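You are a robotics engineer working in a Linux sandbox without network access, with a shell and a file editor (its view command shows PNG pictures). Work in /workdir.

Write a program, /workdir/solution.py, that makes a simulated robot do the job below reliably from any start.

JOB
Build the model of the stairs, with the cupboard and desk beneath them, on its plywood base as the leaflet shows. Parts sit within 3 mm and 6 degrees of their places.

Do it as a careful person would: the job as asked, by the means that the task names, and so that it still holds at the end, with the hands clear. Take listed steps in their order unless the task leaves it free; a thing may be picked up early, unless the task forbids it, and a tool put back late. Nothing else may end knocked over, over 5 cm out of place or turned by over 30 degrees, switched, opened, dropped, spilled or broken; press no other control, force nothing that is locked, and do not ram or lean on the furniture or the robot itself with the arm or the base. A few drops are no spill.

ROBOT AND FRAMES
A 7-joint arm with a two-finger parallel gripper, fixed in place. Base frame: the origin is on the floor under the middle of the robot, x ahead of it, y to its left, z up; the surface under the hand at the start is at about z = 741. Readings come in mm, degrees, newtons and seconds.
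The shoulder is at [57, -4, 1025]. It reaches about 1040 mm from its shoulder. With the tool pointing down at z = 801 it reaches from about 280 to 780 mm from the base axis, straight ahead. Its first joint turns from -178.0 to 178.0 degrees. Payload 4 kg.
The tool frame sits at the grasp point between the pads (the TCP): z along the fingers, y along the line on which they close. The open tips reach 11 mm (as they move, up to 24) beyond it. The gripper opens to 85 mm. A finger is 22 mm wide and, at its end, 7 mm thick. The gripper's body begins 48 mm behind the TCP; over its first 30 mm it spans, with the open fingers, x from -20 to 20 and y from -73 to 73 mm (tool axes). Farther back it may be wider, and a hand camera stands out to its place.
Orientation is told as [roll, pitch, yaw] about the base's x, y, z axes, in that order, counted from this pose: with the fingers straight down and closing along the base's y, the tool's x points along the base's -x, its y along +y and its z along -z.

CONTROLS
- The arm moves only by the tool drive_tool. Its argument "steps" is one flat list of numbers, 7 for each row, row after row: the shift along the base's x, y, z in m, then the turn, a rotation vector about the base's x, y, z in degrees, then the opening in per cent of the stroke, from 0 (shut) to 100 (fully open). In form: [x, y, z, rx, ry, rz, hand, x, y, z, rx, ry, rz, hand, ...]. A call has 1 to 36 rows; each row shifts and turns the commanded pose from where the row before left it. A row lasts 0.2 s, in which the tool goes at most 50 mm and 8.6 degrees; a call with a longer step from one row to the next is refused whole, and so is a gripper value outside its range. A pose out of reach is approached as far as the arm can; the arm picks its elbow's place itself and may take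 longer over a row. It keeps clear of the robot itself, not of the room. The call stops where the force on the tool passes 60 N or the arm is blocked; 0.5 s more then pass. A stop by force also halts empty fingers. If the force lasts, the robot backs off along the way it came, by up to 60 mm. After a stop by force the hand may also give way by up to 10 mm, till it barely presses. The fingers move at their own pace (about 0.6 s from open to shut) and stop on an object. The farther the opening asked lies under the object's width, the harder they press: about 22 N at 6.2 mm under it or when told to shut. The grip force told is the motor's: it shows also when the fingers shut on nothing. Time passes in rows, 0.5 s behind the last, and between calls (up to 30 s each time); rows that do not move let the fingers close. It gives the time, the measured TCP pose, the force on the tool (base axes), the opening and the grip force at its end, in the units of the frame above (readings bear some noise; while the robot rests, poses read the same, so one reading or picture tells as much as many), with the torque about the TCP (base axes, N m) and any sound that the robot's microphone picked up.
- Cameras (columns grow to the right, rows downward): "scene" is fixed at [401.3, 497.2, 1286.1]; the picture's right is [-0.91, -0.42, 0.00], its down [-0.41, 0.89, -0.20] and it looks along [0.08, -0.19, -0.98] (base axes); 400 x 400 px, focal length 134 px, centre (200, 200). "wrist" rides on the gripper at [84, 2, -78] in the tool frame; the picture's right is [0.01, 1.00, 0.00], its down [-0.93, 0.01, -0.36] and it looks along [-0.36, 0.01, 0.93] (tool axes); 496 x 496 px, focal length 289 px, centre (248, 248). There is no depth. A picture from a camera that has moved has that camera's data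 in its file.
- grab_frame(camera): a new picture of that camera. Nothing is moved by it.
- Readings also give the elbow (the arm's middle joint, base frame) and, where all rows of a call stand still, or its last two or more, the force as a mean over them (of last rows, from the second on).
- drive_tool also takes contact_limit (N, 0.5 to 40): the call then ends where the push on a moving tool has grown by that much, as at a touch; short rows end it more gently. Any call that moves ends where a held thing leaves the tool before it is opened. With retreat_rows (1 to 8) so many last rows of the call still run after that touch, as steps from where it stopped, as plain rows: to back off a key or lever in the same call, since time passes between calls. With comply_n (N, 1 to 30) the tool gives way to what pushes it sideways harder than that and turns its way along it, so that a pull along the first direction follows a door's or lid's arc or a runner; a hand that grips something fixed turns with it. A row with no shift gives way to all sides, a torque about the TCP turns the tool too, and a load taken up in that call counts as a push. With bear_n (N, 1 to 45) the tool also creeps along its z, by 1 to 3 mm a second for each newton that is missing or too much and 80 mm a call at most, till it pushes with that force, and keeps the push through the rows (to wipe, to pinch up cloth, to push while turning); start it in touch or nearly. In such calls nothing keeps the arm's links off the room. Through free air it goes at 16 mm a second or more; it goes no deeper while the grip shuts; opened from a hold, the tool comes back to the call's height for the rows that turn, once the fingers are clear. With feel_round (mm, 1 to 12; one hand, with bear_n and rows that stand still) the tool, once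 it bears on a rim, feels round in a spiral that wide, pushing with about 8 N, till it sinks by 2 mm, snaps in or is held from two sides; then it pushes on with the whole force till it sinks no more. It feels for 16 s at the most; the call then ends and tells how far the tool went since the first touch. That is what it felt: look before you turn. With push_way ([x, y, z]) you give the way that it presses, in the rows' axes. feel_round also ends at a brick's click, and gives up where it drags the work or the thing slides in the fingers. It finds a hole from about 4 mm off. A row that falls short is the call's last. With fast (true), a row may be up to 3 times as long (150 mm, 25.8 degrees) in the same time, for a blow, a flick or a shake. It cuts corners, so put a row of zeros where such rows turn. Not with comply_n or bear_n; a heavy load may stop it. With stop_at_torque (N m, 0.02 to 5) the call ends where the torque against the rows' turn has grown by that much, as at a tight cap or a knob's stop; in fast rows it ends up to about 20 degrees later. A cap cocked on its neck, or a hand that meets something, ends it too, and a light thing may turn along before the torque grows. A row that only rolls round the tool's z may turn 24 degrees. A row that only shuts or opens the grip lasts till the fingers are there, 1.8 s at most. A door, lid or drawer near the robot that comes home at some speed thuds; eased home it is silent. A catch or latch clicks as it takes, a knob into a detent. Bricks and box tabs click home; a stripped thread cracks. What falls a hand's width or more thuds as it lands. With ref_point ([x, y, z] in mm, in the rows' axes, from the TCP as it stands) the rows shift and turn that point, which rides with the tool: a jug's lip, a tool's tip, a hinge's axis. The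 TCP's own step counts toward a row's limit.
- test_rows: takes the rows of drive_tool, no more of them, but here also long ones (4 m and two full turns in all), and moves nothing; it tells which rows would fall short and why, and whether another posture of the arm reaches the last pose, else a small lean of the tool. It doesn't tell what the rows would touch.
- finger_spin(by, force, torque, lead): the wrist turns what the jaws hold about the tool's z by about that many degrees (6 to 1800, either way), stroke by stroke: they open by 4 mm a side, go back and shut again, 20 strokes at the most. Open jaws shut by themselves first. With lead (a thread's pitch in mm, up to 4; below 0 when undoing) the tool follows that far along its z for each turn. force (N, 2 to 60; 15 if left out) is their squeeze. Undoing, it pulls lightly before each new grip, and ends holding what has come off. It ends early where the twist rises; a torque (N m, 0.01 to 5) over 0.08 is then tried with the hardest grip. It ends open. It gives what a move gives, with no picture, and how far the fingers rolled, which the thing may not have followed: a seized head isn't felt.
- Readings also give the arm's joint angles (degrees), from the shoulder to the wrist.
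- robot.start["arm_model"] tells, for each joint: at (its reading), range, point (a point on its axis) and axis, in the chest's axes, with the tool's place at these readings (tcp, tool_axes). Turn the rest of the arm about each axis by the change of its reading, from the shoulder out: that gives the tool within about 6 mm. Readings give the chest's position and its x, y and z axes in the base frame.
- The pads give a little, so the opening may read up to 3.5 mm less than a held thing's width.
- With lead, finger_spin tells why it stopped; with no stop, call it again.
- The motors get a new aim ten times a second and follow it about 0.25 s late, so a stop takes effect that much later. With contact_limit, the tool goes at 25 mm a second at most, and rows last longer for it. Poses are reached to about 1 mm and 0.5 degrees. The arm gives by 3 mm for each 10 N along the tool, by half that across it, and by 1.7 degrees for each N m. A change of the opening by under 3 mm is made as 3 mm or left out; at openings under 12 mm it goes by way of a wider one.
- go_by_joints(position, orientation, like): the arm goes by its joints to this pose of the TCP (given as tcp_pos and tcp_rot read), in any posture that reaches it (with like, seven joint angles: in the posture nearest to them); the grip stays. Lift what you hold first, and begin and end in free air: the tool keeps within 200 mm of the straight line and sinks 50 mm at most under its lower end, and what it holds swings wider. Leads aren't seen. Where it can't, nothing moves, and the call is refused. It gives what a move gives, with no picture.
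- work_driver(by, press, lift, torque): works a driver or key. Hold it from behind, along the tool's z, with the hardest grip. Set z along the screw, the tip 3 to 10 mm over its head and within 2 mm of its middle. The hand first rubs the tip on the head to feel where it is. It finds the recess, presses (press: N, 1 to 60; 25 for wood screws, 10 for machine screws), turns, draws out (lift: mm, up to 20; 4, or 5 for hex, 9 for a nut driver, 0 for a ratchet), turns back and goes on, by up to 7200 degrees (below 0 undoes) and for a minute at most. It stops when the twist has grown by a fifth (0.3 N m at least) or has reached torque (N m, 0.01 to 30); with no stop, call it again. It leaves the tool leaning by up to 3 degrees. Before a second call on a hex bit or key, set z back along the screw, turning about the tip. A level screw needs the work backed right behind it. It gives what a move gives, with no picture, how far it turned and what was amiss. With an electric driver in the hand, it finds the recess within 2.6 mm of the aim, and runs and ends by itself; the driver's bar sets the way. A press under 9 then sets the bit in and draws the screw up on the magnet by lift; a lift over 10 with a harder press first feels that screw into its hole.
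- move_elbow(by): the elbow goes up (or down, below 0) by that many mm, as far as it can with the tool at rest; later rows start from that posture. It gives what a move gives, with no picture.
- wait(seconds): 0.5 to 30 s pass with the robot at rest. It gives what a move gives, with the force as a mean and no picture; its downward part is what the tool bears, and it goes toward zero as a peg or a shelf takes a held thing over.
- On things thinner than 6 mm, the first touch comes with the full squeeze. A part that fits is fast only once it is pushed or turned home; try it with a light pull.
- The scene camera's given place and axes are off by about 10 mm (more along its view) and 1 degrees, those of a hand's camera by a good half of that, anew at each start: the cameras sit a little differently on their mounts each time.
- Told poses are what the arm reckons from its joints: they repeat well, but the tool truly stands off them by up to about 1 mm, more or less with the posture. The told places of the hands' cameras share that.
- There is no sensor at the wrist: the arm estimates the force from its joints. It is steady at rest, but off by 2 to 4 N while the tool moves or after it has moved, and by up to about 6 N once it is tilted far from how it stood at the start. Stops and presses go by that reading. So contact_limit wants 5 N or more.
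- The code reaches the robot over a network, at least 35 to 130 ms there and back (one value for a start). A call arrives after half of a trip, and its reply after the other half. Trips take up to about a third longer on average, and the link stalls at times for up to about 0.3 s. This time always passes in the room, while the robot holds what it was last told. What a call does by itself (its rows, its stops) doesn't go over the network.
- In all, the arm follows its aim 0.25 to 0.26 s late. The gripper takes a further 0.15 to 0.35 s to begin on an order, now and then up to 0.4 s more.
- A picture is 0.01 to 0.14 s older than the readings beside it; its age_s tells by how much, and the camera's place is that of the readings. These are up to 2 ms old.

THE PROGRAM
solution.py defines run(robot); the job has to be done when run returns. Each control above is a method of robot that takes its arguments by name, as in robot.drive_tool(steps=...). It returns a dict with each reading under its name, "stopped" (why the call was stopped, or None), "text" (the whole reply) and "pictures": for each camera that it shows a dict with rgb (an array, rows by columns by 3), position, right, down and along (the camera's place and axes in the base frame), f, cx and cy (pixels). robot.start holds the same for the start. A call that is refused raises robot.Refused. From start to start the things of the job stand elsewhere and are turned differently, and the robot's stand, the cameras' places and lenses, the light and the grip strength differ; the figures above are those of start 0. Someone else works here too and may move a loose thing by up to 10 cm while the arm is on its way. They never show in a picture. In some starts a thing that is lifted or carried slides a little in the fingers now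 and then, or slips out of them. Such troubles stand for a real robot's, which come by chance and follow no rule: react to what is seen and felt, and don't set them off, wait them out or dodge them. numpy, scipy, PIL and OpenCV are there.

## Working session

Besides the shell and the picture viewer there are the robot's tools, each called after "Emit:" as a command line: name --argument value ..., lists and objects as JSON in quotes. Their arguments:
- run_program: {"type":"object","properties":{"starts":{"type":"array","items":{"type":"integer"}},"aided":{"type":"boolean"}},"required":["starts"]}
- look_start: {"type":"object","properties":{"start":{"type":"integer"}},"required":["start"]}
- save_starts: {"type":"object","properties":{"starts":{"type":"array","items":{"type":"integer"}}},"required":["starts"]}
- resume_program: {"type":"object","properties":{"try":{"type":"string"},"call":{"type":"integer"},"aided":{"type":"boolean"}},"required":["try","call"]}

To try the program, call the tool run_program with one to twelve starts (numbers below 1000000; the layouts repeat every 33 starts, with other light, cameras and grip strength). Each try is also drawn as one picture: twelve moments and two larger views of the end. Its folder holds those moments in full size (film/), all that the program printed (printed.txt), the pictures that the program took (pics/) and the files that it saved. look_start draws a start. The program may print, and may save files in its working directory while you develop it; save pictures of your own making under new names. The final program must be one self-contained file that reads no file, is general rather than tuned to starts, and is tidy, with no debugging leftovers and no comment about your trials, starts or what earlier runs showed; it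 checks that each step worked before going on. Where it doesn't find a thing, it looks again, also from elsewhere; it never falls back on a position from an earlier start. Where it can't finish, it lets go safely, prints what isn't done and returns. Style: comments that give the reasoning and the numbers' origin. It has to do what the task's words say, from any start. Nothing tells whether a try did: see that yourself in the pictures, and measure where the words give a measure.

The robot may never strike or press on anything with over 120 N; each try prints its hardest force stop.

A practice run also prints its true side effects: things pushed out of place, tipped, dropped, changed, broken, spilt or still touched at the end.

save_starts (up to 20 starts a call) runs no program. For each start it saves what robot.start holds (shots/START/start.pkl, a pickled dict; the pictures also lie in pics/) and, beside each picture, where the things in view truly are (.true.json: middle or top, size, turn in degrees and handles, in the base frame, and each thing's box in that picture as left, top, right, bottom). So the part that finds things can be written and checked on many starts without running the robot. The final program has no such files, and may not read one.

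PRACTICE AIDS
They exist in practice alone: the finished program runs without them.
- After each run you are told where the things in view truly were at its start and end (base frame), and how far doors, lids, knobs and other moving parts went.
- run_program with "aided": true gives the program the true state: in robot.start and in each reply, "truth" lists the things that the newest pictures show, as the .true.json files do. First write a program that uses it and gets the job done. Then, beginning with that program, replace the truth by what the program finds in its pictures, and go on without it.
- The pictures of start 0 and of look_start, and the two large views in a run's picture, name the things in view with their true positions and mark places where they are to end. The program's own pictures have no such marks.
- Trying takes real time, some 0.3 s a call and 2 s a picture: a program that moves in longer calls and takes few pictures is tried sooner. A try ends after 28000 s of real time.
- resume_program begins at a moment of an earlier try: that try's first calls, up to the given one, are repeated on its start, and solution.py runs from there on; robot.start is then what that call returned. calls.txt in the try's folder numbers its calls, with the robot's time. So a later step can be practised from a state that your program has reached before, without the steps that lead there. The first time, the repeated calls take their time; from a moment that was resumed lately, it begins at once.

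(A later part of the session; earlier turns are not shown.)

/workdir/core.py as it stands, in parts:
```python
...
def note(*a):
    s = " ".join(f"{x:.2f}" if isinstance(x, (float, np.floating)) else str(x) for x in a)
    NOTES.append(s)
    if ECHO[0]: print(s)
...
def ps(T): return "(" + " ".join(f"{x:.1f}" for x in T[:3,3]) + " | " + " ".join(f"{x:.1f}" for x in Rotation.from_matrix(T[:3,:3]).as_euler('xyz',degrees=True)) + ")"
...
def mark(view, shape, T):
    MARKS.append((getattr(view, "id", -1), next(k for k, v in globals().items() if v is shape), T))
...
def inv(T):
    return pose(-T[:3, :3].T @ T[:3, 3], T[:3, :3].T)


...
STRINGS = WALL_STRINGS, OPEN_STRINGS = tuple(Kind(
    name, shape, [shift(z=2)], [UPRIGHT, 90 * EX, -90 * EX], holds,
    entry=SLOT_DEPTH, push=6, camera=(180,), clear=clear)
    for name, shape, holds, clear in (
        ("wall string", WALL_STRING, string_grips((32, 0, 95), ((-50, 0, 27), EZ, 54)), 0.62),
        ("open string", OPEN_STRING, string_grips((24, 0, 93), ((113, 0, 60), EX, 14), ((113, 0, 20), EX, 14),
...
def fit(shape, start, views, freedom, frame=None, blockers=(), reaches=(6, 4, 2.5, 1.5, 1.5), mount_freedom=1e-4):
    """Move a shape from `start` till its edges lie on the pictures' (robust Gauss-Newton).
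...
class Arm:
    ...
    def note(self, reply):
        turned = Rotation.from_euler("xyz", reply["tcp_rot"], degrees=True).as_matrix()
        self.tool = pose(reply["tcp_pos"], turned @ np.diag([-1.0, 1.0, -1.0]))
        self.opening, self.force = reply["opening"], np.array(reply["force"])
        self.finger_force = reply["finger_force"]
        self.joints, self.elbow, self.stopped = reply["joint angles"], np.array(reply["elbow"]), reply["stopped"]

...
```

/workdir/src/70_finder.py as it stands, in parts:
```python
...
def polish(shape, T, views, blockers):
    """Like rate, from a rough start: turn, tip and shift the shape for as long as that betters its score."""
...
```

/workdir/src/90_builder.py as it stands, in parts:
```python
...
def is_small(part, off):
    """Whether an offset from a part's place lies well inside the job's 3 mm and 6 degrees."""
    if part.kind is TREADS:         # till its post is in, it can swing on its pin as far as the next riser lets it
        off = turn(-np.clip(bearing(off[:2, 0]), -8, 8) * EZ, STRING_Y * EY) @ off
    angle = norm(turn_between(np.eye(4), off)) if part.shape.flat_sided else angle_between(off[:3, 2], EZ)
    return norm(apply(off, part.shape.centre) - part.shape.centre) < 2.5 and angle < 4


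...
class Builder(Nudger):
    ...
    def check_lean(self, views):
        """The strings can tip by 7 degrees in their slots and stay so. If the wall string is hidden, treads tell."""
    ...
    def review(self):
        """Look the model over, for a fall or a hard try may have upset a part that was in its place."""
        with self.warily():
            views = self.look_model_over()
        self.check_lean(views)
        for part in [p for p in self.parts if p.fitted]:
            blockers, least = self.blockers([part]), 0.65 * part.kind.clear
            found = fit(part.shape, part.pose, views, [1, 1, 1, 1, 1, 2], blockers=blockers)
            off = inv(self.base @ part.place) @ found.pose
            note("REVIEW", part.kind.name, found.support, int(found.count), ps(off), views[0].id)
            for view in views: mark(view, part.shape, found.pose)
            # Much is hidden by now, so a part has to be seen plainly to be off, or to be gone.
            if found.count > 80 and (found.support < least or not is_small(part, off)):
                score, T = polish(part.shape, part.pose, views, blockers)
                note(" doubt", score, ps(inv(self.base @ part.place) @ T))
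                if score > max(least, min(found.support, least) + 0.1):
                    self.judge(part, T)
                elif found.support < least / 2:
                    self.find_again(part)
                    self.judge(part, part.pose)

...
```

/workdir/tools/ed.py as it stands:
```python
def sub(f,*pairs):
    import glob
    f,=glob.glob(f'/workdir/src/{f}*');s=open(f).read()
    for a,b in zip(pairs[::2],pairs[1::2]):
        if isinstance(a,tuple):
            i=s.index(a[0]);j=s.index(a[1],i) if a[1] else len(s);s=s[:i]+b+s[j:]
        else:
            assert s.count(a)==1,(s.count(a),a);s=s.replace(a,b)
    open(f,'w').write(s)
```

```bash
cd /workdir; cat src/25_plan.py src/20_models.py
```

```text
# ----------------------------------------------------------------------------
# How each kind of part lies, is held and goes in.
# ----------------------------------------------------------------------------

# pose is the tool's, in the part's frame. A rough grip only serves to set a part on another face.
Grip = collections.namedtuple("Grip", "cost pose width rough")
# Near the bench the hand can lean 61 degrees with its camera up and 43 with it down: a good quarter turn in all.
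WIDE_LEANS = (0, 20, 36, 45, 54)


def grips(point, across, width, depths, cost=0.0, approach=-EZ, leans=(0, 15, 30, 45), cants=(0,), rough=False):
    """Ways to pinch a part at a point. Both tips pass the point by one of the depths, the first being the best.

    The hand may lean either way along the pads, or be canted a little across them.
    """
    axes, found = pose(point, np.column_stack([np.cross(across, approach), across, approach])), []
    leans, cants = (np.union1d(angles, np.negative(angles)) for angles in (leans, cants))
    for (k, depth), lean, cant, half in itertools.product(enumerate(depths), leans, cants, (0, 180)):
        depth += abs(np.sin(np.radians([cant, lean]))) @ (width / 2, -FINGER_WIDTH / 2)
        tool = axes @ shift(z=depth) @ turn(cant * EX) @ turn(lean * EY) @ turn(half * EZ) @ shift(z=-tip_reach(width))
        found.append(Grip(cost + abs(lean) / 20 + abs(cant) / 6 + 1.5 * k, tool, width, rough))
    return found


def rough_grips(point, across, width, depth, *approaches, cost=1.0, leans=WIDE_LEANS):
    return [grip for way in approaches for grip in grips(point, across, width, [depth], cost, way, leans, rough=True)]


def post_grips(z, width, *elsewhere):
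    """Near the top, from above or from the side. A fallen post may have to be taken elsewhere: (z, width)."""
    holds = grips((0, 0, z), EY, width, [12]) + grips((0, 0, z), EY, width, [9, width / 2], 1, EX, WIDE_LEANS)
    return holds + [grip for z, width in elsewhere
                    for grip in rough_grips((0, 0, z), EY, width, 4, EX, cost=3, leans=(0, 25, 50))]


def string_grips(point, *elsewhere):
    """Over the centre of mass, or by the tall end once the treads are on.

    A fallen string is stood up by its top step, and shifted by (point, across, width).
    """
    return grips(point, EY, 12, [12]) + rough_grips((120, 0, 115), EY, 12, 4, -EX, cost=8, leans=(30, 45)) + [
        grip for z in (145, 153) for grip in rough_grips((100, 0, z), EX, 40, 6, EY, -EY, cost=(z - 141) / 4)] + [
        grip for hold in elsewhere for grip in rough_grips(*hold, 5, EY, -EY, cost=4, leans=(0, 20, 40))]


class Kind:
    """
    rests   how it usually lies on the bench, up to a turn about the vertical
    faces   how it can lie on a flat top after a fall; the first is the proper way
    drops   (turn, height) from which it may be let go, to fall onto the first face
    entry   how far over its place it first meets its pins or slots
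    push    the force (N) that it bears there without turning in the weakest grip
    camera  the sides (model bearings) from which the hand's camera sees it go in well
    clear   the share of its outline that pictures show as clear edges when it is where it is thought to be
    twins   the turns that leave it the same
    decoy   a turn that leaves it looking nearly the same from afar
    ends    of a slender part: the hand's camera has to see one of them, or a slide in the fingers would not show
    """

    def __init__(self, name, shape, rests, faces, holds, entry, push, camera, clear,
                 twins=(), drops=(), decoy=None, ends=()):
        self.name, self.shape, self.entry, self.push, self.camera = name, shape, entry, push, camera
        self.rests, self.faces, self.twins = rests, [shape.laid(turn(face)) for face in faces], [np.eye(4), *twins]
        self.clear, self.decoy, self.ends = clear, decoy, ends
        self.layings = [(face, face) for face in self.faces]
        self.layings[1:1] = [(shift(z=height) @ shape.laid(turn(tilt)), self.faces[0]) for tilt, height in drops]
        self.grips = [grip for grip in sorted(holds, key=lambda grip: grip.cost)
                      if shape.distance(apply(grip.pose, finger_cloud(grip.width + 10))).min() > 0.5]

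    def nearest_twin(self, T, other):
        """Of the poses that look the same as T, the one that is turned least from another."""
        return min((T @ twin for twin in self.twins), key=lambda U: norm(turn_between(other, U)))

    def up(self, T):
        """At pose T, the upward normal of the face that the part most nearly lies on."""
        return max((T[:3, :3] @ twin[:3, :3] @ face[2, :3] for twin in self.twins for face in self.faces),
                   key=lambda normal: normal[2])


HALF_TURN, ANY_TURN = [turn(180 * EZ)], [turn(a * EZ) for a in range(15, 360, 15)]
UPRIGHT = np.zeros(3)
LID_LIES = -12.0 * EX              # on a flat top the lid lies on its lip and its plug

CUPBOARDS = Kind(
    "cupboard", CUPBOARD, [shift()], [UPRIGHT, 90 * EX, -90 * EX, -90 * EY, 62 * EY, 180 * EX],
    [grip for d in (0, -12, 12) for grip in
     grips((d, 0, 56), EY, 50, [24, 17, 11], abs(d) / 6) + grips((0, d, 56), EX, 44, [8.5], 3 + abs(d) / 6)]
    + rough_grips((0, 0, 28), EY, 50, 12, EX, -EX, EZ) + rough_grips((8, 0, 35), EX, 60, 12, EY, -EY),
    entry=9.5, push=10, camera=(0, 180), clear=0.73)
LEGS = Kind(
    "desk leg", LEG, [shift()], [UPRIGHT, 90 * EY, 90 * EX],
    grips((0, 0, 48), EX, 12, [23]) + grips((0, 0, 48), EY, 50, [23], 2)
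    + rough_grips((0, 0, 26), EY, 50, 6, EX) + rough_grips((0, 0, 26), EX, 12, 8, EY),
    entry=SLOT_DEPTH, push=10, camera=(90, 180), clear=0.6, twins=HALF_TURN)
WELLS = Kind(
    "desk well", WELL, [shift()], [UPRIGHT, 180 * EX, -90 * EY, 90 * EX],
    grips((0, 0, 14), EY, 50, [13, 10, 7]) + grips((43, 0, 14), EX, 3.4, [8, 5], 4)
    + rough_grips((15, 0, 7), EY, 50, 6.5, EZ, -EZ) + rough_grips((38, 19, 7), EZ, 14, 17, -EY),
    entry=6, push=6, camera=(0, 180), clear=0.83, twins=HALF_TURN)
LIDS = Kind(
    "desk lid", LID, [shift(z=6) @ turn(LID_LIES)] + [shift(z=16) @ turn(tilt * EX) for tilt in (-5, 0, 5)],
    [LID_LIES, 180 * EX, 90 * EY, -90 * EY],
    # Fingers that end on the splayed lip slide up it. So they pass its edge, or else pinch the top alone.
    [grip for x in (0, -25, 25) for grip in
     grips((x, -2.5, -6.7), turn(LID_LIES)[1, :3], 57.5, [4], abs(x) / 15, -turn(LID_LIES)[2, :3])
     + grips((x, -1.5, 0), EY, 53.6, [0.7], 4 + abs(x) / 15)]
    + rough_grips((0, -2.8, 0), EY, 55.6, 3, EZ),
    entry=13.5, push=6, camera=(0, 180), clear=0.73, drops=[(LID_LIES, 7)], decoy=turn(180 * EZ, -1.4 * EY))
STRINGS = WALL_STRINGS, OPEN_STRINGS = tuple(Kind(
    name, shape, [shift(z=2)], [UPRIGHT, 90 * EX, -90 * EX], holds,
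    entry=SLOT_DEPTH, push=6, camera=(180,), clear=clear)
    for name, shape, holds, clear in (
        ("wall string", WALL_STRING, string_grips((32, 0, 95), ((-50, 0, 27), EZ, 54)), 0.62),
        ("open string", OPEN_STRING, string_grips((24, 0, 93), ((113, 0, 60), EX, 14), ((113, 0, 20), EX, 14),
                                                  ((-94, 0, 14), EZ, 28)), 0.85)))
TREADS = Kind(       # on the ladder, on the mat, or with one edge fallen off the ladder's end
    "tread", TREAD, [shift(z=10) @ turn(90 * EZ), shift(), shift(z=7) @ turn(11 * EY), shift(z=8.5) @ turn(23 * EY)],
    [UPRIGHT, 90 * EY],
    [grip for y in (0, -17, 17, -36, 36) for grip in
     grips((0, y, 0), EX, 43, [5, 0.4, -1.2], abs(y) / 25, cants=(0, 6))]
    + rough_grips((-21.5, 0, 3), EZ, 6, 14, EX),
    entry=6, push=6, camera=(90,), clear=0.85, twins=[turn(180 * axis, TREAD.centre) for axis in (EZ, EY, EX)],
    drops=[(UPRIGHT, 7), (45 * EY, 0)])
BALUSTERS, NEWELS = (Kind(       # seen along the row, one post would hide the next
    name, shape, [shift(z=5)], [90 * EY], holds,
    entry=TENON, push=8, camera=(90, 150, -150), clear=clear, twins=ANY_TURN, ends=[(0, 0, 0)])
    for name, shape, holds, clear in (
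        ("baluster", BALUSTER, post_grips(80, 9, (24, 10), (50, 10), (92, 8.6), (5, 5)), 0.72),
        ("newel post", NEWEL, post_grips(87, 14, (28, 14), (55, 12.6), (5, 5)), 0.6)))
RAILS = Kind(
    "handrail", RAIL, [shift(z=18) @ turn(roll * EX) @ inv(RAIL_AXES) for roll in (-90, 90)],
    [PITCH * EY, 90 * EX, -90 * EX],
    # The hand's camera sees the lower end go on. The nearer the fingers are to the upper end,
    # the less an error in the bar's slope takes that one off its pin.
    [grip for s in (46, 36, 28, 14, 0, -22, -36) for grip in
     grips(s * RAIL_AXES[:3, 0], EY, 12, [11, 8, 5], abs(s - 36) / 16, leans=(0, 8, 15, 23, 30))]
    + [grip for s in (0, -36, 36) for grip in
       rough_grips(s * RAIL_AXES[:3, 0], RAIL_AXES[:3, 2], 10, 7, EY, -EY, cost=abs(s) / 40, leans=(0, 15, 30))],
    entry=10, push=6, camera=(180,), clear=0.7, twins=[turn(180 * EY)], decoy=turn(180 * RAIL_AXES[:3, 0]),
    ends=[(106, 0, 65), (-106, 0, -65)])


class Part:
    """One part of the kit: its place in the model frame, the parts it rests on, and its pose once found."""

    def __init__(self, kind, place, *mates):
        self.kind, self.shape, self.place, self.mates = kind, kind.shape, shift(*place), mates
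        self.release = np.eye(4)      # where the fingers let go of it, seen from its place
        self.pose, self.fitted = None, False


def leaflet_steps():
    """The parts in the leaflet's order."""
    step_z = STEP_Z - SLOT_DEPTH
    post_z = step_z + TREAD_THICK - TENON
    cupboard, leg = Part(CUPBOARDS, (CUPBOARD_X, 0, 0)), Part(LEGS, (LEG_X, 0, -SLOT_DEPTH))
    well = Part(WELLS, (LEG_X - 35.25, 0, 40), cupboard, leg)
    lid = Part(LIDS, (LEG_X - 35.25, 0, 54), well)
    strings = [Part(WALL_STRINGS, (0, STRING_Y, -SLOT_DEPTH)), Part(OPEN_STRINGS, (0, -STRING_Y, -SLOT_DEPTH))]
    treads = [Part(TREADS, (x, 0, z), *strings) for x, z in zip(STEP_X, step_z)]
    # Behind the second tread the cupboard leaves 4.5 mm for a 7.5 mm finger. That tread is set on its
    # pin with its back edge raised over the cupboard's top, and sinks the last 8 mm by itself.
    treads[1].release = shift(z=5.3) @ turn(-10.5 * EY)
    balusters, newels = ([Part(kind, (STEP_X[k], -STRING_Y, post_z[k]), treads[k]) for k in steps]
                         for kind, steps in ((BALUSTERS, (1, 2, 3, 4)), (NEWELS, (0, 5))))
    rail = Part(RAILS, (STEP_X.mean(), -STRING_Y, post_z.mean() + 97 + 7), *newels)
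    return [cupboard, leg, well, lid, *strings, *treads, *balusters, *newels, rail]


# ----------------------------------------------------------------------------
# The kit. Sizes are measured from the parts. The model frame has its origin in
# the middle of the base's top, x up the stairs, y to the wall string and z up.
# A part's own frame has the axes that it will have in the finished model.
# ----------------------------------------------------------------------------

BASE_THICK, SLOT_DEPTH, TREAD_THICK, TENON = 18.0, 8.0, 6.0, 17.0
RUN, RISE, FIRST_RISE = 40.0, 26.0, 28.0
STRING_Y, CUPBOARD_X, LEG_X = 40.0, -14.0, 88.5
STEP_X = -102.0 + RUN * np.arange(6)          # pins and holes of the strings
STEP_Z = FIRST_RISE + RISE * np.arange(6)     # over a string's foot
PITCH = np.degrees(np.arctan2(RISE, RUN))
RAIL_AXES = turn(-PITCH * EY)                 # x along the handrail


def pin(x, y, z, height, radius):
    return x, y, [(z, radius), (z + height - 2, radius), (z + height, radius / 2)]


def holes(places, z_top, z_bottom, radius):
    return [(circle(x, y, z, radius), n) for x, y in places
            for z, n in ((z_top, EZ), (z_bottom, -EZ)) if z is not None]


def plate(outline, thickness=12.0):
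    """An upright board with a convex outline in x and z."""
    return Solid([(x, y, z) for x, z in outline for y in (-thickness / 2, thickness / 2)])


def open_string_boards():
    def soffit(x):
        return 8 + (x + 80) * RISE / RUN
    boards = [box((-120, -80), 12, (0, FIRST_RISE)), box((106, 120), 12, (0, STEP_Z[5]))]
    for k in range(1, 6):
        a, b = -120 + RUN * k, min(-80 + RUN * k, 106)
        boards.append(plate([(a, soffit(a)), (b, soffit(b)), (b, STEP_Z[k]), (a, STEP_Z[k])]))
    return boards


def rail_pieces():
    """A 12 x 10 bar with rounded corners, and a block at each end."""
    section = [(i * y, j * z / np.cos(np.radians(PITCH))) for y, z in ((5.95, 3.7), (4.65, 5))
               for i in (-1, 1) for j in (-1, 1)]
    bar = Solid([(x, y, z + x * RISE / RUN) for x in (-92.15, 92.15) for y, z in section])
    return [bar] + [box((92.15 * s, 107.85 * s), 15.7, (58.15 * s, 71.85 * s)) for s in (-1, 1)]


BASE = Shape("wood", [box(296, 128, (-BASE_THICK, 0))],
             [(rectangle(x, y, 0, length + 0.6, width + 0.6), EZ) for x, y, length, width in
              ((0, STRING_Y, 240, 12), (-100, -STRING_Y, 40, 12), (113, -STRING_Y, 14, 12), (LEG_X, 0, 12, 50))],
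             [pin(CUPBOARD_X + x, 6, 0, 9.5, 2.5) for x in (-11, 11)], spacing=4.0)
CUPBOARD = Shape("wood", [box(44, 50, (0, 56)), box((22, 38), 50, (30, 40))],
                 [(rectangle(0, 0, 56, 40.9, 46.9), EZ)], [pin(32, 0, 40, 6, 2)], slate=[EZ])
LEG = Shape("wood", [box(12, 50, (0, 48))], turned=[pin(0, 0, 48, 6, 2)], spacing=2.5)
WELL = Shape("wood", [box(89.5, 50, (0, 4))] + [box(89.5, (21.6 * s, 25 * s), (4, 14)) for s in (-1, 1)]
             + [box((41.35 * s, 44.75 * s), 43.2, (4, 14)) for s in (-1, 1)],
             holes(((-35.25, 0), (35.25, 0)), 4, 0, 2.4))
LID = Shape("wood", [box(89.4, (-27.8, 25), (0, 2.5)), box(82, 42, (-3, 0)),      # top, plug and splayed lip
                     Solid([(x, y, z) for x in (-44.7, 44.7)
                            for y, z in ((-27.8, 2.5), (-25.7, 0), (-28.1, -13.4), (-30.6, -13))])])
WALL_STRING = Shape("wood", [box((x - 18, x + 22), 12, (0, z)) for x, z in zip(STEP_X, STEP_Z)],
                    turned=[pin(x, 0, z, 6, 2.5) for x, z in zip(STEP_X, STEP_Z)], slate=[EY, -EY], spacing=4.0)
OPEN_STRING = Shape("white", open_string_boards(),
                    [(circle(x, 0, z, 2.8), EZ) for x, z in zip(STEP_X, STEP_Z)], spacing=4.0)
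TREAD = Shape("wood", [box(43, 100, (0, TREAD_THICK))], holes(((0, -STRING_Y), (0, STRING_Y)), TREAD_THICK, 0, 2.9))
TENON_PROFILE = [(0, 0), (0, 1.3), (2, 2.5), (TENON, 2.5)]
BALUSTER = Shape("white", turned=[(0, 0, TENON_PROFILE + [
    (TENON, 5), (31, 5), (34.5, 3.8), (40.3, 5), (90, 4.2), (95, 2.6), (95, 0)])])
NEWEL = Shape("brown", turned=[(0, 0, TENON_PROFILE + [
    (TENON, 6.9), (38, 6.9), (42, 4.4), (49, 6.3), (73, 4.7), (77, 6.9), (97, 6.9),
    (97, 2.5), (105, 2.5), (107, 1.3), (107, 0)])])
RAIL = Shape("brown", rail_pieces(), holes([(-100, 0)], -58, -72, 2.9) + holes([(100, 0)], 72, 58, 2.9),
             spacing=2.0, most=30)
LEAFLET = Shape("white", [Solid([(x, y, z) for x in (-210, 210)
                                 for y, z in ((0, 5.4), (150, 265.2), (151, 264.6), (1, 4.8))])], spacing=10.0)


def fitting(x, y, length, width, height):
    return box((x - length / 2, x + length / 2), (y - width / 2, y + width / 2), (-BASE_THICK, height - BASE_THICK))


# The racks are fixed to the bench like the base, so they are given in the model frame.
MAT_X, MAT_Y = (-550, 530), (-250, 430)
POST_RACK = Shape("white", [fitting(303.5, -180, 242, 32, 22)])
RACKS = [POST_RACK] + [Shape("white", bars, spacing=10.0) for bars in (
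    [fitting(x, -6, 10, 208, 10) for x in (210, 260, 342, 392)] + [fitting(301, 93, 192, 10, 5)],
    [fitting(x, y, length, 18, 18) for x, length in ((-281.5, 9), (-242.5, 41), (-203.5, 9)) for y in (-120, 93.5)]
    + [fitting(-242.5, -13, 15, 196, 6)],
    [fitting(x, -165, 12, 50, 12) for x in (-70, 70)] + [fitting(0, -144, 128, 10, 5)],
    [fitting(x, -177.5, 10, 30, 15) for x in (-375, -325)] + [fitting(-350, -167, 40, 10, 5)])]
STRING_SLOTS = [(x, y, -12) for x in (-270, -215) for y in (-120, 93.5)]
# The wall, and room for whatever stands on the bench beyond the mat's ends.
SURROUNDINGS = [Shape("white", [solid], spacing=100.0) for solid in (
    fitting(0, MAT_Y[1] + 100, 1600, 200, 900),
    fitting(MAT_X[0] - 170, 90, 300, 680, 80), fitting(MAT_X[1] + 170, 90, 300, 680, 80))]


FINGER_WIDTH = 22.0


def tip_reach(opening):
    """How far the fingertips stand beyond the TCP: they swing on 57.5 mm links."""
    return np.sqrt(57.5 ** 2 - (opening / 2 - 5.7) ** 2) - 32.6


def finger_solids(opening):
    """Pad, backing and links of both fingers, in the tool frame."""
    y, tip = opening / 2, tip_reach(opening)
    knuckle = 64 + 0.11 * opening
    outlines = [(FINGER_WIDTH, [(y, tip), (y + 7.5, tip), (y + 7.5, tip - 38), (y, tip - 38)]),
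                (16, [(y + 7, tip - 6), (y + 11.5, tip - 6), (y + 13.3, tip - 11), (y + 14, tip - 38),
                      (y + 7, tip - 38)]),
                (42, [(y + 2, tip - 39), (y + 15, tip - 38), (y + 32, tip - 44), (knuckle, tip - 80),
                      (knuckle, tip - 96), (40, -95), (10, -95), (y + 1, tip - 48)])]
    return [Solid([(x, side * v, z) for v, z in outline for x in (-width / 2, width / 2)])
            for width, outline in outlines for side in (-1, 1)]


# Palm, wrist, camera, its bracket, the arm's own camera housing and the cable box, in the tool frame,
# as the fixed camera shows them. The link behind the wrist is flattened and does not turn with the tool.
HAND_BODY = np.vstack([solid.cloud(11) for solid in (
    box(42, 80, (-90, -60)), Solid(np.vstack([circle(0, 0, z, 39) for z in (-225, -84)])),
    box((72, 106), 40, (-114, -74)), box((36, 85), 20, (-120, -104)),
    box((35, 75), 94, (-165, -135)), box((-59, -36), 44, (-128, -82)))])
WRIST_LINK = np.vstack([circle(0, 0, z, 39, 18) * (1, 1 + min(-z - 225, 60) / 200, 1) for z in range(-240, -350, -15)])


@functools.lru_cache(maxsize=None)
def finger_cloud(opening):
    return np.vstack([solid.cloud(6 if k < 4 else 12) for k, solid in enumerate(finger_solids(opening))])
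```

```bash
cd /workdir/tools; python3 - <<'E'
from ed import sub
sub('90', ('''        self.check_lean(views)
        for part in [p for p in self.parts if p.fitted]:''','''                score, T = polish(part.shape, part.pose, views, blockers)
                note(" doubt"'''),
'''        self.check_lean(views)
        vouched = set()       # what bears a part that is seen in its place has to be in its own
        for part in [p for p in self.parts[::-1] if p.fitted]:
            blockers, least = self.blockers([part]), 0.65 * part.kind.clear
            found = fit(part.shape, part.pose, views, [1, 1, 1, 1, 1, 2], blockers=blockers)
            off = inv(self.base @ part.place) @ found.pose
            note("REVIEW", part.kind.name, found.support, int(found.count), ps(off), views[0].id)
            for view in views: mark(view, part.shape, found.pose)
            # Much is hidden by now, so a part has to be seen plainly to be off, or to be gone.
            if part in vouched or found.count > 80 and found.support >= least and is_small(part, off):
                vouched.update(mate for mate in part.mates if mate.kind not in STRINGS)
            elif found.count > 80:
''')
E
cd ..; sed -n 145,172p src/90_builder.py; cat src/60_bench.py src/70_finder.py
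```

```text
                part.pose, part.fitted = self.base @ leant(part, angle), False

    def review(self):
        """Look the model over, for a fall or a hard try may have upset a part that was in its place."""
        with self.warily():
            views = self.look_model_over()
        self.check_lean(views)
        vouched = set()       # what bears a part that is seen in its place has to be in its own
        for part in [p for p in self.parts[::-1] if p.fitted]:
            blockers, least = self.blockers([part]), 0.65 * part.kind.clear
            found = fit(part.shape, part.pose, views, [1, 1, 1, 1, 1, 2], blockers=blockers)
            off = inv(self.base @ part.place) @ found.pose
            note("REVIEW", part.kind.name, found.support, int(found.count), ps(off), views[0].id)
            for view in views: mark(view, part.shape, found.pose)
            # Much is hidden by now, so a part has to be seen plainly to be off, or to be gone.
            if part in vouched or found.count > 80 and found.support >= least and is_small(part, off):
                vouched.update(mate for mate in part.mates if mate.kind not in STRINGS)
            elif found.count > 80:
                score, T = polish(part.shape, part.pose, views, blockers)
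                note(" doubt", score, ps(inv(self.base @ part.place) @ T))
                if score > max(least, min(found.support, least) + 0.1):
                    self.judge(part, T)
                elif found.support < least / 2:
                    self.find_again(part)
                    self.judge(part, part.pose)

    def straighten(self, part):
        """Right a string that leans in its slots without lifting it, for others may rest on it. Else False."""
# ----------------------------------------------------------------------------
# Moving among the things on the bench.
# ----------------------------------------------------------------------------

class Trouble(Exception):
    """A step did not work as planned."""


class Replan(Trouble):
    """A part lies otherwise than was thought, and its pose has been put right."""


class Stuck(Trouble):
    """There is no plan for a step."""


class Room:
    """Clearance tests against (shape, pose) obstacles and the bench top, whose pose is `top`."""

    ENOUGH = 20.0

    def __init__(self, obstacles, top):
        self.obstacles, self.level = obstacles, inv(top)[2]
        corners = [apply(T, shape.corners) for shape, T in obstacles]
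        self.low = np.array([c.min(0) for c in corners]) - self.ENOUGH
        self.high = np.array([c.max(0) for c in corners]) + self.ENOUGH

    def height(self, points):
        return (points @ self.level[:3]).min() + self.level[3]

    def gap(self, points):
        least = self.ENOUGH
        for k in np.flatnonzero(((self.low < points.max(0)) & (self.high > points.min(0))).all(1)):
            shape, T = self.obstacles[k]
            local = apply(inv(T), points)
            local = local[((local > shape.low - least) & (local < shape.high + least)).all(1)]
            if len(local):
                least = min(least, shape.distance(local).min())
        return least

    def arm_gap(self, T):
        """For the hand's body and the forearm. Their sizes are less sure, so 4 mm are taken off."""
        joints, elbow = posture(T)
        axis = along_line(wrist_of(T) + SHOULDER, elbow, 25)
        points = np.vstack([apply(T, HAND_BODY), apply(T @ turn(joints[6] * EZ), WRIST_LINK)]
                           + [axis + 52 * side for side in (EX, -EX, EY, -EY, EZ, -EZ)])
        return min(self.gap(points), self.height(points)) - 4

    def hand_gap(self, T, cloud):
        """For the whole arm, with `cloud` for the fingers and what they hold."""
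        points = apply(T, cloud)
        return min(self.gap(points), self.height(points), self.arm_gap(T))


class Mover:
    """Knows where things are and takes the hand from place to place without touching them."""

    def __init__(self, robot, parts):
        self.arm, self.parts = Arm(robot), parts
        self.base = self.leaflet = None
        self.held = self.in_hand = None      # the part between the fingers and its pose in the tool frame
        self.gripped = None                  # that pose as it was gripped, or after its last slide
        self.taken = None                    # where that part was taken from, and with what opening
        self.handled = None                  # the part that the hand last went for
        self.tries = collections.Counter()   # how often each grip has been tried on the part in work
        self.misses = 0                      # how often the fingers have failed to close on it
        self.unknown = []                    # space to keep out of till it has been looked at

    @property
    def top(self):
        return self.base @ shift(z=-BASE_THICK)

    def off_mat(self, T):
        """How far a place lies outside the part of the mat where things are safe to leave."""
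        place = apply(inv(self.top), T[:3, 3])[:2]
        return norm(place - place.clip((MAT_X[0] + 40, MAT_Y[0] + 30), (MAT_X[1] - 40, MAT_Y[1] - 100)))

    def things(self, but=()):
        """The base, the leaflet and the parts at rest, as (shape, pose)."""
        found = [(BASE, self.base), (LEAFLET, self.leaflet)]
        found += [(p.shape, p.pose) for p in self.parts if p is not self.held and p not in but]
        return [(shape, T) for shape, T in found if T is not None]

    def blockers(self, but=()):
        """All that may hide something from the hand's camera just now."""
        held = [] if self.held is None or self.held in but else [(self.held.shape, self.arm.tool @ self.in_hand)]
        return self.things(but) + held + [(rack, self.base) for rack in RACKS]

    def room(self, but=()):
        fixed = [(shape, self.base) for shape in RACKS + SURROUNDINGS + self.unknown]
        return Room(self.things(but) + fixed, self.top)

    @contextlib.contextmanager
    def warily(self, *parts):
        """Keep the hand well off the model and these parts: till a look tells, they may lean or lie a little aside."""
        def envelope(things):
            points = np.vstack([apply(inv(self.base) @ T, shape.corners) for shape, T in things])
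            points = np.vstack([points + 8 * EZ, points * (1, 1, 0) - BASE_THICK * EZ])
            points = np.vstack([points + corner for corner in rectangle(0, 0, 0, 20, 40)])
            return Shape("white", [Solid(points[ConvexHull(points).vertices])], spacing=100.0)
        model = [(BASE, self.base)] + [(p.shape, self.base @ p.place) for p in self.parts if p.fitted or p in parts]
        groups, before = [model] + [[(p.shape, p.pose)] for p in parts if p.pose is not None], self.unknown
        self.unknown = before + list(map(envelope, groups))
        try:
            self.rise()
            yield
        finally:
            self.unknown = before

    def load(self):
        fingers = finger_cloud(round(self.arm.opening))
        return fingers if self.held is None else np.vstack([fingers, apply(self.in_hand, self.held.shape.cloud)])

    def passage(self, start, goal):
        """A test for the stretches of a way from start to goal.

        They have to leave 12 mm all round. Straight over an end, a narrow one may be as narrow as that end is.
        """
        room, cloud, least = self.room(), self.load(), min(slack(start), slack(goal), 0) - 3
        ends = np.array([start[:2, 3], goal[:2, 3]])
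        gaps = np.minimum([room.hand_gap(T, cloud) - 1.5 for T in (start, goal)], 5)

        def margin(T):
            off = norm(ends - T[:2, 3])
            return min(12, *np.maximum(gaps + off / 8, np.minimum(gaps + 0.6 * off, 7)))

        def free(A, B, narrow=True):
            return all(slack(T) > least and room.hand_gap(T, cloud) > (margin(T) if narrow else 12)
                       for T in swing(A, B, 10 if narrow else 14)[::-1])
        return free

    def route(self, goal, detours=False):
        """Up, across and down, as low as the room allows. None if there is no such way."""
        start, heights = self.arm.aim, self.top[2, 3] + np.arange(0, 480, 15)
        free = self.passage(start, goal)
        for height in heights[heights > min(start[2, 3], goal[2, 3]) - 15]:
            A, B = (within_reach(shift(z=max(height - T[2, 3], 0)) @ T) for T in (start, goal))
            if free(A, B, narrow=False):
                if free(start, A) and free(goal, B):
                    return [start, A, B, goal]
                break

        # Far out, the hand cannot rise much before it has come in. Grow ways from both ends till they meet.
        ways, line, random = ([[start]], [[goal]]), [start] + swing(start, goal, 40), np.random.default_rng(0)
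        for _ in range(500 if detours else 0):
            near = line[int(np.clip(random.uniform(-0.6, 1.6), 0, 1) * (len(line) - 1))]
            C = within_reach(shift(*random.normal(0, 60, 2), abs(random.normal(0, 130))) @ near)
            if free(C, C, narrow=False):
                for tree in ways:
                    nearest = sorted(tree, key=lambda way: norm((way[-1] - C)[:3, 3]) + 60 * len(way))[:4]
                    tree += itertools.islice((way + [C] for way in nearest if free(way[-1], C)), 1)
                if all(tree[-1][-1] is C for tree in ways):
                    return ways[0][-1] + ways[1][-1][-2::-1]
        return None

    def fall_risk(self, T):
        """How much harm it would do if the held part fell from the hand at pose T; 1 is a fall of no height."""
        shape, local = self.held.shape, inv(self.top) @ T @ self.in_hand
        place, fall = apply(local, shape.centre), apply(local, shape.corners)[:, 2].min()
        scatter = fall / 2 + (10 if shape.flat_sided else 60)
        to_model = norm(np.maximum(abs(place[:2]) - BASE.high[:2], 0))
        to_back = norm(np.maximum([abs(place[0]) - BASE.high[0], STRING_Y - place[1]], 0))      # behind the wall string
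        to_reach = 740 - norm((apply(self.top, place) - SHOULDER)[:2])
        distances = np.array([to_model, to_back, to_reach, place[1] - MAT_Y[0]])
        return 1 + fall / 30 + ramp(distances - scatter, np.array([30, 30, 50, 60]), -40) @ (6, 12, 10, 40)

    def low_route(self, start, goal):
        """The way on a grid along which a fall of the held part would do least harm (A* search), or None."""
        line, way = [start] + swing(start, goal, 10), (goal - start)[:3, 3] * (1, 1, 0)
        n, free = int(norm(way) / 40) + 1, self.passage(start, goal)
        grid = np.array([way / n, 35 * unit(np.cross(EZ, way)), 20 * EZ])
        steps = [(i, j, 0) for i in (-1, 0, 1) for j in (-1, 0, 1) if i or j] + [(0, 0, 1), (0, 0, -1)]

        @functools.cache
        def at(cell):
            T = pose(start[:3, 3] + cell @ grid, line[round(np.clip(cell[0] / n, 0, 1) * (len(line) - 1))][:3, :3])
            return T, self.fall_risk(T)

        def harm(path):
            return sum(norm((B - A)[:3, 3]) * np.mean([self.fall_risk(T) for T in [A] + swing(A, B, 30)])
                       for A, B in zip(path, path[1:]))

        def straightened(path):
            k = next(k for k in range(len(path) - 1, 0, -1) if k == 1 or
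                     harm([path[0], path[k]]) < 1.05 * harm(path[:k + 1]) and free(path[0], path[k]))
            return [path[0]] + (straightened(path[k:]) if k < len(path) - 1 else path[k:])
        queue, done = [(0.0, 0.0, [(0, 0, 0)])], set()
        while queue:
            _, cost, cells = heapq.heappop(queue)
            cell, (T, risk) = cells[-1], at(cells[-1])
            if cell in done or len(cells) > 1 and not free(at(cells[-2])[0], T):
                continue
            if cell[:2] == (n, 0) and abs(T[2, 3] - goal[2, 3] - 10) <= 10 and free(T, goal):
                return straightened([at(c)[0] for c in cells] + [goal])
            done.add(cell)
            for step in steps:
                i, j, k = near = tuple(np.add(cell, step))
                if -3 < i < n + 3 and abs(j) < 8 and k < 16 and near not in done:
                    total = cost + norm(step @ grid) * (risk + at(near)[1]) / 2
                    heapq.heappush(queue, (total + 6 * norm((at(near)[0] - goal)[:3, 3]), total, cells + [near]))
        return None

    def rise(self):
        """Take the empty hand up over the height of any loose part: straight up, unless something overhangs it."""
        arm, room, cloud = self.arm, self.room([self.handled]), self.load()
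        lift = max(self.top[2, 3] + 210 - arm.aim[2, 3], 0)
        ways = [swing(arm.aim, pose(lift * way) @ arm.aim, 25)
                for way in (EZ, -arm.aim[:3, 2], *circle(0, 0, 1, 0.6, 8))]
        arm.glide(max(ways, key=lambda way: min(2, *(room.hand_gap(T, cloud) for T in way))))

    def travel(self, goal, corners=None):
        arm = self.arm
        if self.room().hand_gap(goal, self.load()) < 0:
            raise Trouble("there is no room for the hand where it has to go")
        for _ in range(3):
            corners = corners or self.held and self.low_route(arm.aim, goal) or self.route(goal, detours=True)
            if self.held: note(" way", *[np.round(apply(inv(self.base) @ T @ self.in_hand, self.held.shape.centre)).astype(int) for T in corners or []])
            if corners is None:
                raise Trouble("there is no free way for the arm")
            path = [arm.aim]
            for A, B in zip(corners, corners[1:]):
                if not np.allclose(A, B):
                    leg = swing(A, B, 40 if self.held is None else 30)
                    path += leg + leg[-1:]        # a still row, or the lagging arm would cut the corner
            arrived = arm.glide(path[1:] or [goal])
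            stopped = str(arm.stopped)
            if arm.blocked or "force" in stopped or "blocked" in stopped and "robot" not in stopped:
                passed = np.argmin([len(straight(T, arm.aim, 1)) for T in path])
                arm.glide(path[passed::-1])       # the way back is known to be free, and unhooks what has caught
                self.check_hold()
                if self.held is None or "force" in stopped:
                    raise Trouble("the hand met something on its way")
            self.check_hold()
            self.raise_elbow()
            if arrived:
                return
            note(" NOT ARRIVED", ps(inv(goal) @ arm.tool), arm.force, np.round(arm.joints))
            if self.held is None:
                self.rise()
                arm.unfold()
            else:                     # the part may have turned in the fingers and caught on something
                goal = goal @ self.in_hand
                self.measure_held()
                self.lift_clear()
                goal = goal @ inv(self.in_hand)
            corners = None
        raise Trouble("the arm does not get to its place")

    def check_hold(self):
        arm, part = self.arm, self.held
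        if part is not None and (arm.opening < arm.grip + 1.5 or "left the tool" in str(arm.stopped)):
< truncated lines 280-399 >
...f.look_at(spot, 420, bearing(spot - SHOULDER), 5))
            note("base", score, ps(self.base))
            if score > 0.62:
                return
        raise Trouble("the plywood base cannot be found")

    def refit_base(self, views, freedom, mount_freedom, reaches=(6, 4, 2.5, 1.5, 1.5)):
        found = fit(BASE, self.base, views, freedom, pose(self.base[:3, 3]), self.things()[1:], reaches, mount_freedom)
        self.base, self.arm.mount[:] = found.pose, self.arm.mount @ found.mount
        return found

    def calibrate(self):
        """The camera sits some 5 mm off its told place. Views of the base from all sides show by how much."""
        arm = self.arm
        views = [self.look_at(self.base[:3, 3], 310, self.heading(90))]
        self.refit_base(views, [8, 8, 8, 1e-4, 1e-4, 2], 1e-4, (10, 6, 4, 2.5, 1.5))
        for x, distance, angle, slant in ((0, 310, 220, 21), (-30, 290, 170, 5), (0, 300, -40, 21), (40, 240, 10, 40),
                                          (-50, 215, 0, 21), (60, 215, 90, 21), (55, 215, 180, 21)):
            views.append(self.look_at(apply(self.base, x * EX), distance, self.heading(angle), slant))
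            self.refit_base(views, [5, 5, 5, 1e-4, 1e-4, 1], [5, 5, 5, 0.7, 0.7, 0.7], (14, 10, 6, 4, 2.5, 1.5))

        # Pictures tell the camera's height over the base, but only a touch tells the fingers'.
        arm.try_strength()
        arm.set_grip(13)
        above = self.base @ shift(45, -10, tip_reach(arm.grip) + 14) @ hand_axes(180)
        self.travel(above)
        if arm.drive(straight(above, shift(z=-24) @ above, 1.5), contact_limit=6):
            raise Trouble("the base is not where it seems to be")
        error = shift(z=apply(inv(self.base) @ arm.tool, tip_reach(arm.opening) * EZ)[2])
        arm.glide([above])
        told = above @ arm.camera
        self.base, arm.mount[:] = error @ self.base, inv(told) @ error @ told @ arm.mount
        found = self.refit_base(views, [2, 2, 1e-4, 1e-4, 1e-4, 0.5], [2, 2, 2, 0.3, 0.3, 0.3])
        note("calibrated", arm.strength, found.support, error[2, 3], ps(self.base), ps(arm.mount))

    def overview(self):
        """Pictures of the whole mat from above, and closer ones from the side of the slender posts in their rack."""
        spots = [(x, -130) for x in (0, -220, -420)] + [(x, 110) for x in (-420, -220, 0, 200, 380)]
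        spots = apply(self.top, [(x, y, 0) for x, y in spots + [(380, -130), (200, -130)]])
        posts = apply(self.base, POST_RACK.centre + [(-60, 0, 50), (60, 0, 50)])
        return ([self.look_at(spot, 340, bearing(spot - SHOULDER), 8) for spot in spots]
                + [self.look_at(spot, 210, self.heading(90), 35) for spot in posts])

    def find_leaflet(self, views):
        """The hand has to keep off the leaflet. Its lower corners are bright inside and dark outside."""
        rim = [(x, 0, 0, 1) for x in range(-195, 196, 39)]
        rim += [(210 * s, h, -s, 0) for s in (-1, 1) for h in (15, 35, 55)]
        x, h, dx, dh = np.transpose(rim)
        sheet = shift(z=5.4) @ turn(60 * EX)
        inside, outside = (apply(sheet, np.c_[x + step * dx, h + step * dh, 0 * x]) for step in (6, -6))
        places = np.array(list(itertools.product(range(-200, 200, 5), range(70, 300, 4), [0])))
        scored = []
        for yaw in np.arange(-30, 30.1, 1.5):
            points = apply(self.top, apply(turn(yaw * EZ), np.array([inside, outside]))[:, None] + places[:, None])
            score = np.zeros(len(places))
            for view in views:
                uv = view.project(points)
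                (a, a_free), (b, b_free) = ([sample(image, p) for image in (view.rgb[..., 1], view.free)] for p in uv)
                score += (np.log((a + 9.0) / (b + 9.0)).clip(-0.7, 0.7) * (a_free & b_free)).sum(1)
            scored.append((score.max(), self.top @ shift(*places[score.argmax()]) @ turn(yaw * EZ)))
        start = max(scored, key=lambda s: s[0])[1]
        found = fit(LEAFLET, start, views, [5, 5, 0.5, 0.3, 0.3, 2], pose(start[:3, 3]))
        note("leaflet", found.support, ps(inv(self.top) @ found.pose))
        self.leaflet = found.pose

    def blot_known(self, views):
        """The leaflet's drawings look like parts, and the handrail's rounded corners like a tread's edge."""
        for view in views:
            view.unblot()
            view.blot_edges(self.blockers())
            for shape, T in self.things():
                if shape in (LEAFLET, RAIL):
                    view.blot_out(shape, T)

    def may_rest(self, shape, T, margin):
        """Whether a shape would touch something that can bear it, give or take the margin, and have the room."""
        bearers = Room([thing for thing in self.blockers() if thing[0] is not LEAFLET], self.top)
        points = apply(T, shape.cloud)
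        height, off_bench = bearers.height(points), apply(inv(self.top) @ T, shape.centre)[1] < MAT_Y[0] - 10
        borne = height > -margin and min(height, bearers.gap(points)) < margin
        if off_bench or not borne or overlaps(shape, T, self.things()):
            return False
        # What cuts through a board is not freed by a small shift. An upright part may stand in a slot or a hole.
        boards = Room([thing for thing in bearers.obstacles if thing[0].flat_sided], self.top)
        return T[2, 2] > 0.9 or any(boards.gap(points + 0.7 * margin * unit(np.array(way))) > -0.7
                                    for way in itertools.product((0, 1, -1), repeat=3))

    def matches(self, survey, shape, rests, keep):
        """(score, pose) for the places where a shape may lie as in one of the rests, the best first."""
        blockers, scored = self.blockers(), []
        for rest in rests:
            upright_post = not shape.flat_sided and rest[2, 2] > 0.9
            starts = survey.candidates(shape, rest, 0 if upright_post else 360, 4 * keep)
            for T in itertools.islice((T for T in starts if self.may_rest(shape, T, 12)), keep):
                near = best_views(survey.views, shape, T, blockers)
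                scored += [rate(shape, T, near, blockers, tilted) for tilted in (False, True)]
        return sorted(scored, key=lambda s: -s[0])

    def find_parts(self, views):
        """Give poses to as many parts as the views show."""
        # Parts with more features go first, so that a plainer shape is not laid on them.
        survey = Survey(views, self.top, MAT_X, MAT_Y)
        for kind in (OPEN_STRINGS, WALL_STRINGS, CUPBOARDS, WELLS, RAILS, NEWELS, BALUSTERS, TREADS, LIDS, LEGS):
            self.blot_known(views)
            wanted = [p for p in self.parts if p.kind is kind]
            for score, T in self.matches(survey, kind.shape, kind.rests, len(wanted) + 6):
                if self.may_rest(kind.shape, T, 6):
                    note("found" if wanted else "   next", kind.name, score, ps(inv(self.top) @ T))
                    if not wanted or score < min(0.45, 0.6 * kind.clear):
                        break
                    wanted.pop(0).pose = kind.nearest_twin(T, self.top @ kind.rests[0])

    def hunt(self, part, views, xs, ys):
        """The score and the pose of the best match for a part that may lie on any face, anywhere, or be propped up."""
        kind, shape, place = part.kind, part.shape, self.base @ part.place
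        survey, blockers, best = Survey(views, self.top, xs, ys), self.blockers(), (0.0, None)
        self.blot_known(views)

        def lying(heights):
            return [shift(z=height) @ face for face in kind.faces for height in heights]

        def rounds():
            """By its edges, or at its place; level on the mat, a rack or the base; level on the model."""
            starts = Sketch(views, self.top, blockers).candidates(shape, 16)
            scored = [rate(shape, T, best_views(views, shape, T, blockers), blockers, True) for T in starts]
            yield distinct(shape, [s for s in scored if self.may_rest(shape, s[1], 8)], 3) + [place]
            yield distinct(shape, self.matches(survey, shape, kind.rests + lying((0, 9, 18)), 3), 4)
            model = Survey(views, self.top, *np.transpose([BASE.low - 60, BASE.high + 60])[:2])
            yield distinct(shape, self.matches(model, shape, lying(range(30, 180, 13)), 2), 3)
        for starts in rounds():
            for start in starts:
                score, T = polish(shape, start, best_views(views, shape, start, blockers), blockers)
                if score > best[0] and (norm((T - place)[:3, 3]) < 9 or self.may_rest(shape, T, 4)):
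                    best = score, T
            note(" stage", best[0])
            if best[0] > 0.82 * kind.clear:
                break
        note(" hunt", [view.id for view in views], best[0], best[1] is not None and ps(inv(self.top) @ best[1]))
        if best[1] is not None:
            for view in views: mark(view, shape, best[1])
        return best

    def look_round(self, spot, distance):
        return [self.look_at(spot, distance, bearing(spot - SHOULDER) + side, 25) for side in (-80, 0, 80)]

    def look_model_over(self):
        """Pictures of the model from its open sides."""
        return [self.look_at(apply(self.base, (x, -20, z)), 270, self.heading(angle), slant) for x, z, angle, slant in
                ((-50, 70, -140, 50), (40, 50, -100, 65), (60, 50, -30, 65), (50, 170, -60, 45))]

    def refresh(self, views, xs, ys):
        """A part that falls or is pushed may shift its loose neighbours. Follow those that the views show."""
        for part in [p for p in self.parts if p.pose is not None and not p.fitted]:
            was, part.pose = part.pose, None
            self.blot_known(views)
            if sum(view.shows(apply(was, part.shape.skin), self.blockers()).mean() for view in views) > 1.5:
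                score, T = rate(part.shape, was, views, self.blockers(), True)
                if score < 0.6 * part.kind.clear:
                    score, T = self.hunt(part, views, xs, ys)
                if score > 0.75 * part.kind.clear and norm(apply(T - was, part.shape.centre)) > 2:
                    note("refreshed", part.kind.name, score, ps(inv(self.top) @ was), ps(inv(self.top) @ T))
                    was = part.kind.nearest_twin(T, was)
            part.pose = was

    def search(self, part, last):
        """Look round the place where a part was last, and failing that everywhere. A close look has to confirm it."""
        def patch(spot, half):
            return [(middle - half, middle + half) for middle in apply(inv(self.top), spot)[:2]]
        views, best = [], (0.0, None)
        for nearby in (True, False, False)[last is None:]:
            if nearby:
                spot = apply(self.top, apply(inv(self.top) @ last, part.shape.centre) * (1, 1, 0.4))
                views, area = self.look_round(spot, 320), patch(spot, 220)
                self.refresh(views, *area)
            elif len(views) < 10:
                views, area = views + self.look_model_over() + self.overview(), (MAT_X, MAT_Y)
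            score, T = self.hunt(part, views, *area)
            if score > 0.3:
                spot = apply(T, part.shape.centre)
                views += self.look_round(spot, 150 + part.shape.radius)
                best = max(best, self.hunt(part, views[-3:], *patch(spot, part.shape.radius + 30)), key=lambda s: s[0])
            if best[0] > 0.75 * part.kind.clear:
                break
        return best

    def find_again(self, part):
        with self.warily(part):
            last, part.pose, part.fitted = part.pose, None, False
            score, T = self.search(part, last)
        if score < 0.62 * part.kind.clear:
            raise Stuck(f"the {part.kind.name} cannot be found")
        part.pose = part.kind.nearest_twin(T, self.top if last is None else last)


def base_in(view):
    """The score and the pose of the best match for the whole base in one picture. Its open side faces the robot."""
    survey = Survey([view], shift(z=BENCH_Z), (0, 850), (-600, 800))
    starts = [T @ turn(half * EZ) for T in survey.candidates(BASE, shift(z=BASE_THICK), 360, 5) for half in (0, 180)]
    fits = [fit(BASE, T @ shift(x, 0, z), [view], [9, 9, 10, 1e-4, 1e-4, 3], reaches=(4, 3, 2, 1.5, 1.5))
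            for T in starts if apply(inv(T), SHOULDER)[1] < 0 for x in (-8, 0, 8) for z in (-15, 0, 15)]
    scores = [f.support * colour_match(BASE, f.pose, [view], enough=0.4) * view.shows(apply(f.pose, BASE.skin)).mean()
              for f in fits]
    return max(scores), fits[np.argmax(scores)].pose


def rate(shape, T, views, blockers, tilted):
    """Fit a shape and score it by its edges and its colour. A free tilt flatters the fit, so it costs a little."""
    tilt = 5 if tilted else 0.2
    found = fit(shape, T, views, [3, 3, 3, tilt, tilt, 4], None, blockers, (4, 3, 2, 1.5, 1.5))
    colour = colour_match(shape, found.pose, views, blockers, 0.6)
    return found.support * colour * ramp(found.count, 0, 60) - 0.03 * tilted, found.pose


def polish(shape, T, views, blockers):
    """Like rate, from a rough start: turn, tip and shift the shape for as long as that betters its score."""
    best, gain = rate(shape, T, views, blockers, True), 1.0
    while gain > 0.01:
        score, T = best
        centre = apply(T, shape.centre)
        moves = [(turn(yaw * EZ, centre), False) for yaw in (0, 180)]
        if shape.flat_sided:
            moves += [(turn(roll * T[:3, :3] @ shape.long_axis, centre), True) for roll in range(30, 360, 30)]
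        moves += [(turn(angle * axis, centre), True) for angle in (12, 28) for axis in circle(0, 0, 0, 1, 6)]
        moves += [(pose(step * axis), True) for step in (-7, 7) for axis in T[:3, :3].T]
        if shape.radius > 50:          # one end may be right while the other is a pin's length off
            half = shape.radius * T[:3, :3] @ shape.long_axis
            level = unit(np.cross(half, EZ))
            moves += [(turn(np.degrees(4.5 / shape.radius) * way * axis, centre + end), True)
                      for end in (half, -half) for axis in (level, unit(np.cross(half, level))) for way in (1, -1)]
        best = max([best] + [rate(shape, M @ T, views, blockers, tilted) for M, tilted in moves], key=lambda s: s[0])
        gain = best[0] - score
    return best


def overlaps(shape, T, things):
    """Whether a shape would reach into one of the things, or lie under it."""
    points = apply(T, shape.skin[::2])
    inside = np.any([other.distance(apply(inv(U), points)) < -0.7 for other, U in things], 0)
    same = any(norm(apply(U, other.centre) - apply(T, shape.centre)) < 12 for other, U in things)
    return same or inside.mean() > 0.12 or in_sight(points, points[0] + 1e3 * EZ, things).mean() < 0.3


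def best_views(views, shape, T, blockers):
    """The four views that show most of a shape, the best last."""
    points = apply(T, shape.skin[::4])
    return sorted(views, key=lambda view: view.shows(points, blockers).mean() / norm(view.eye - points.mean(0)))[-4:]
```

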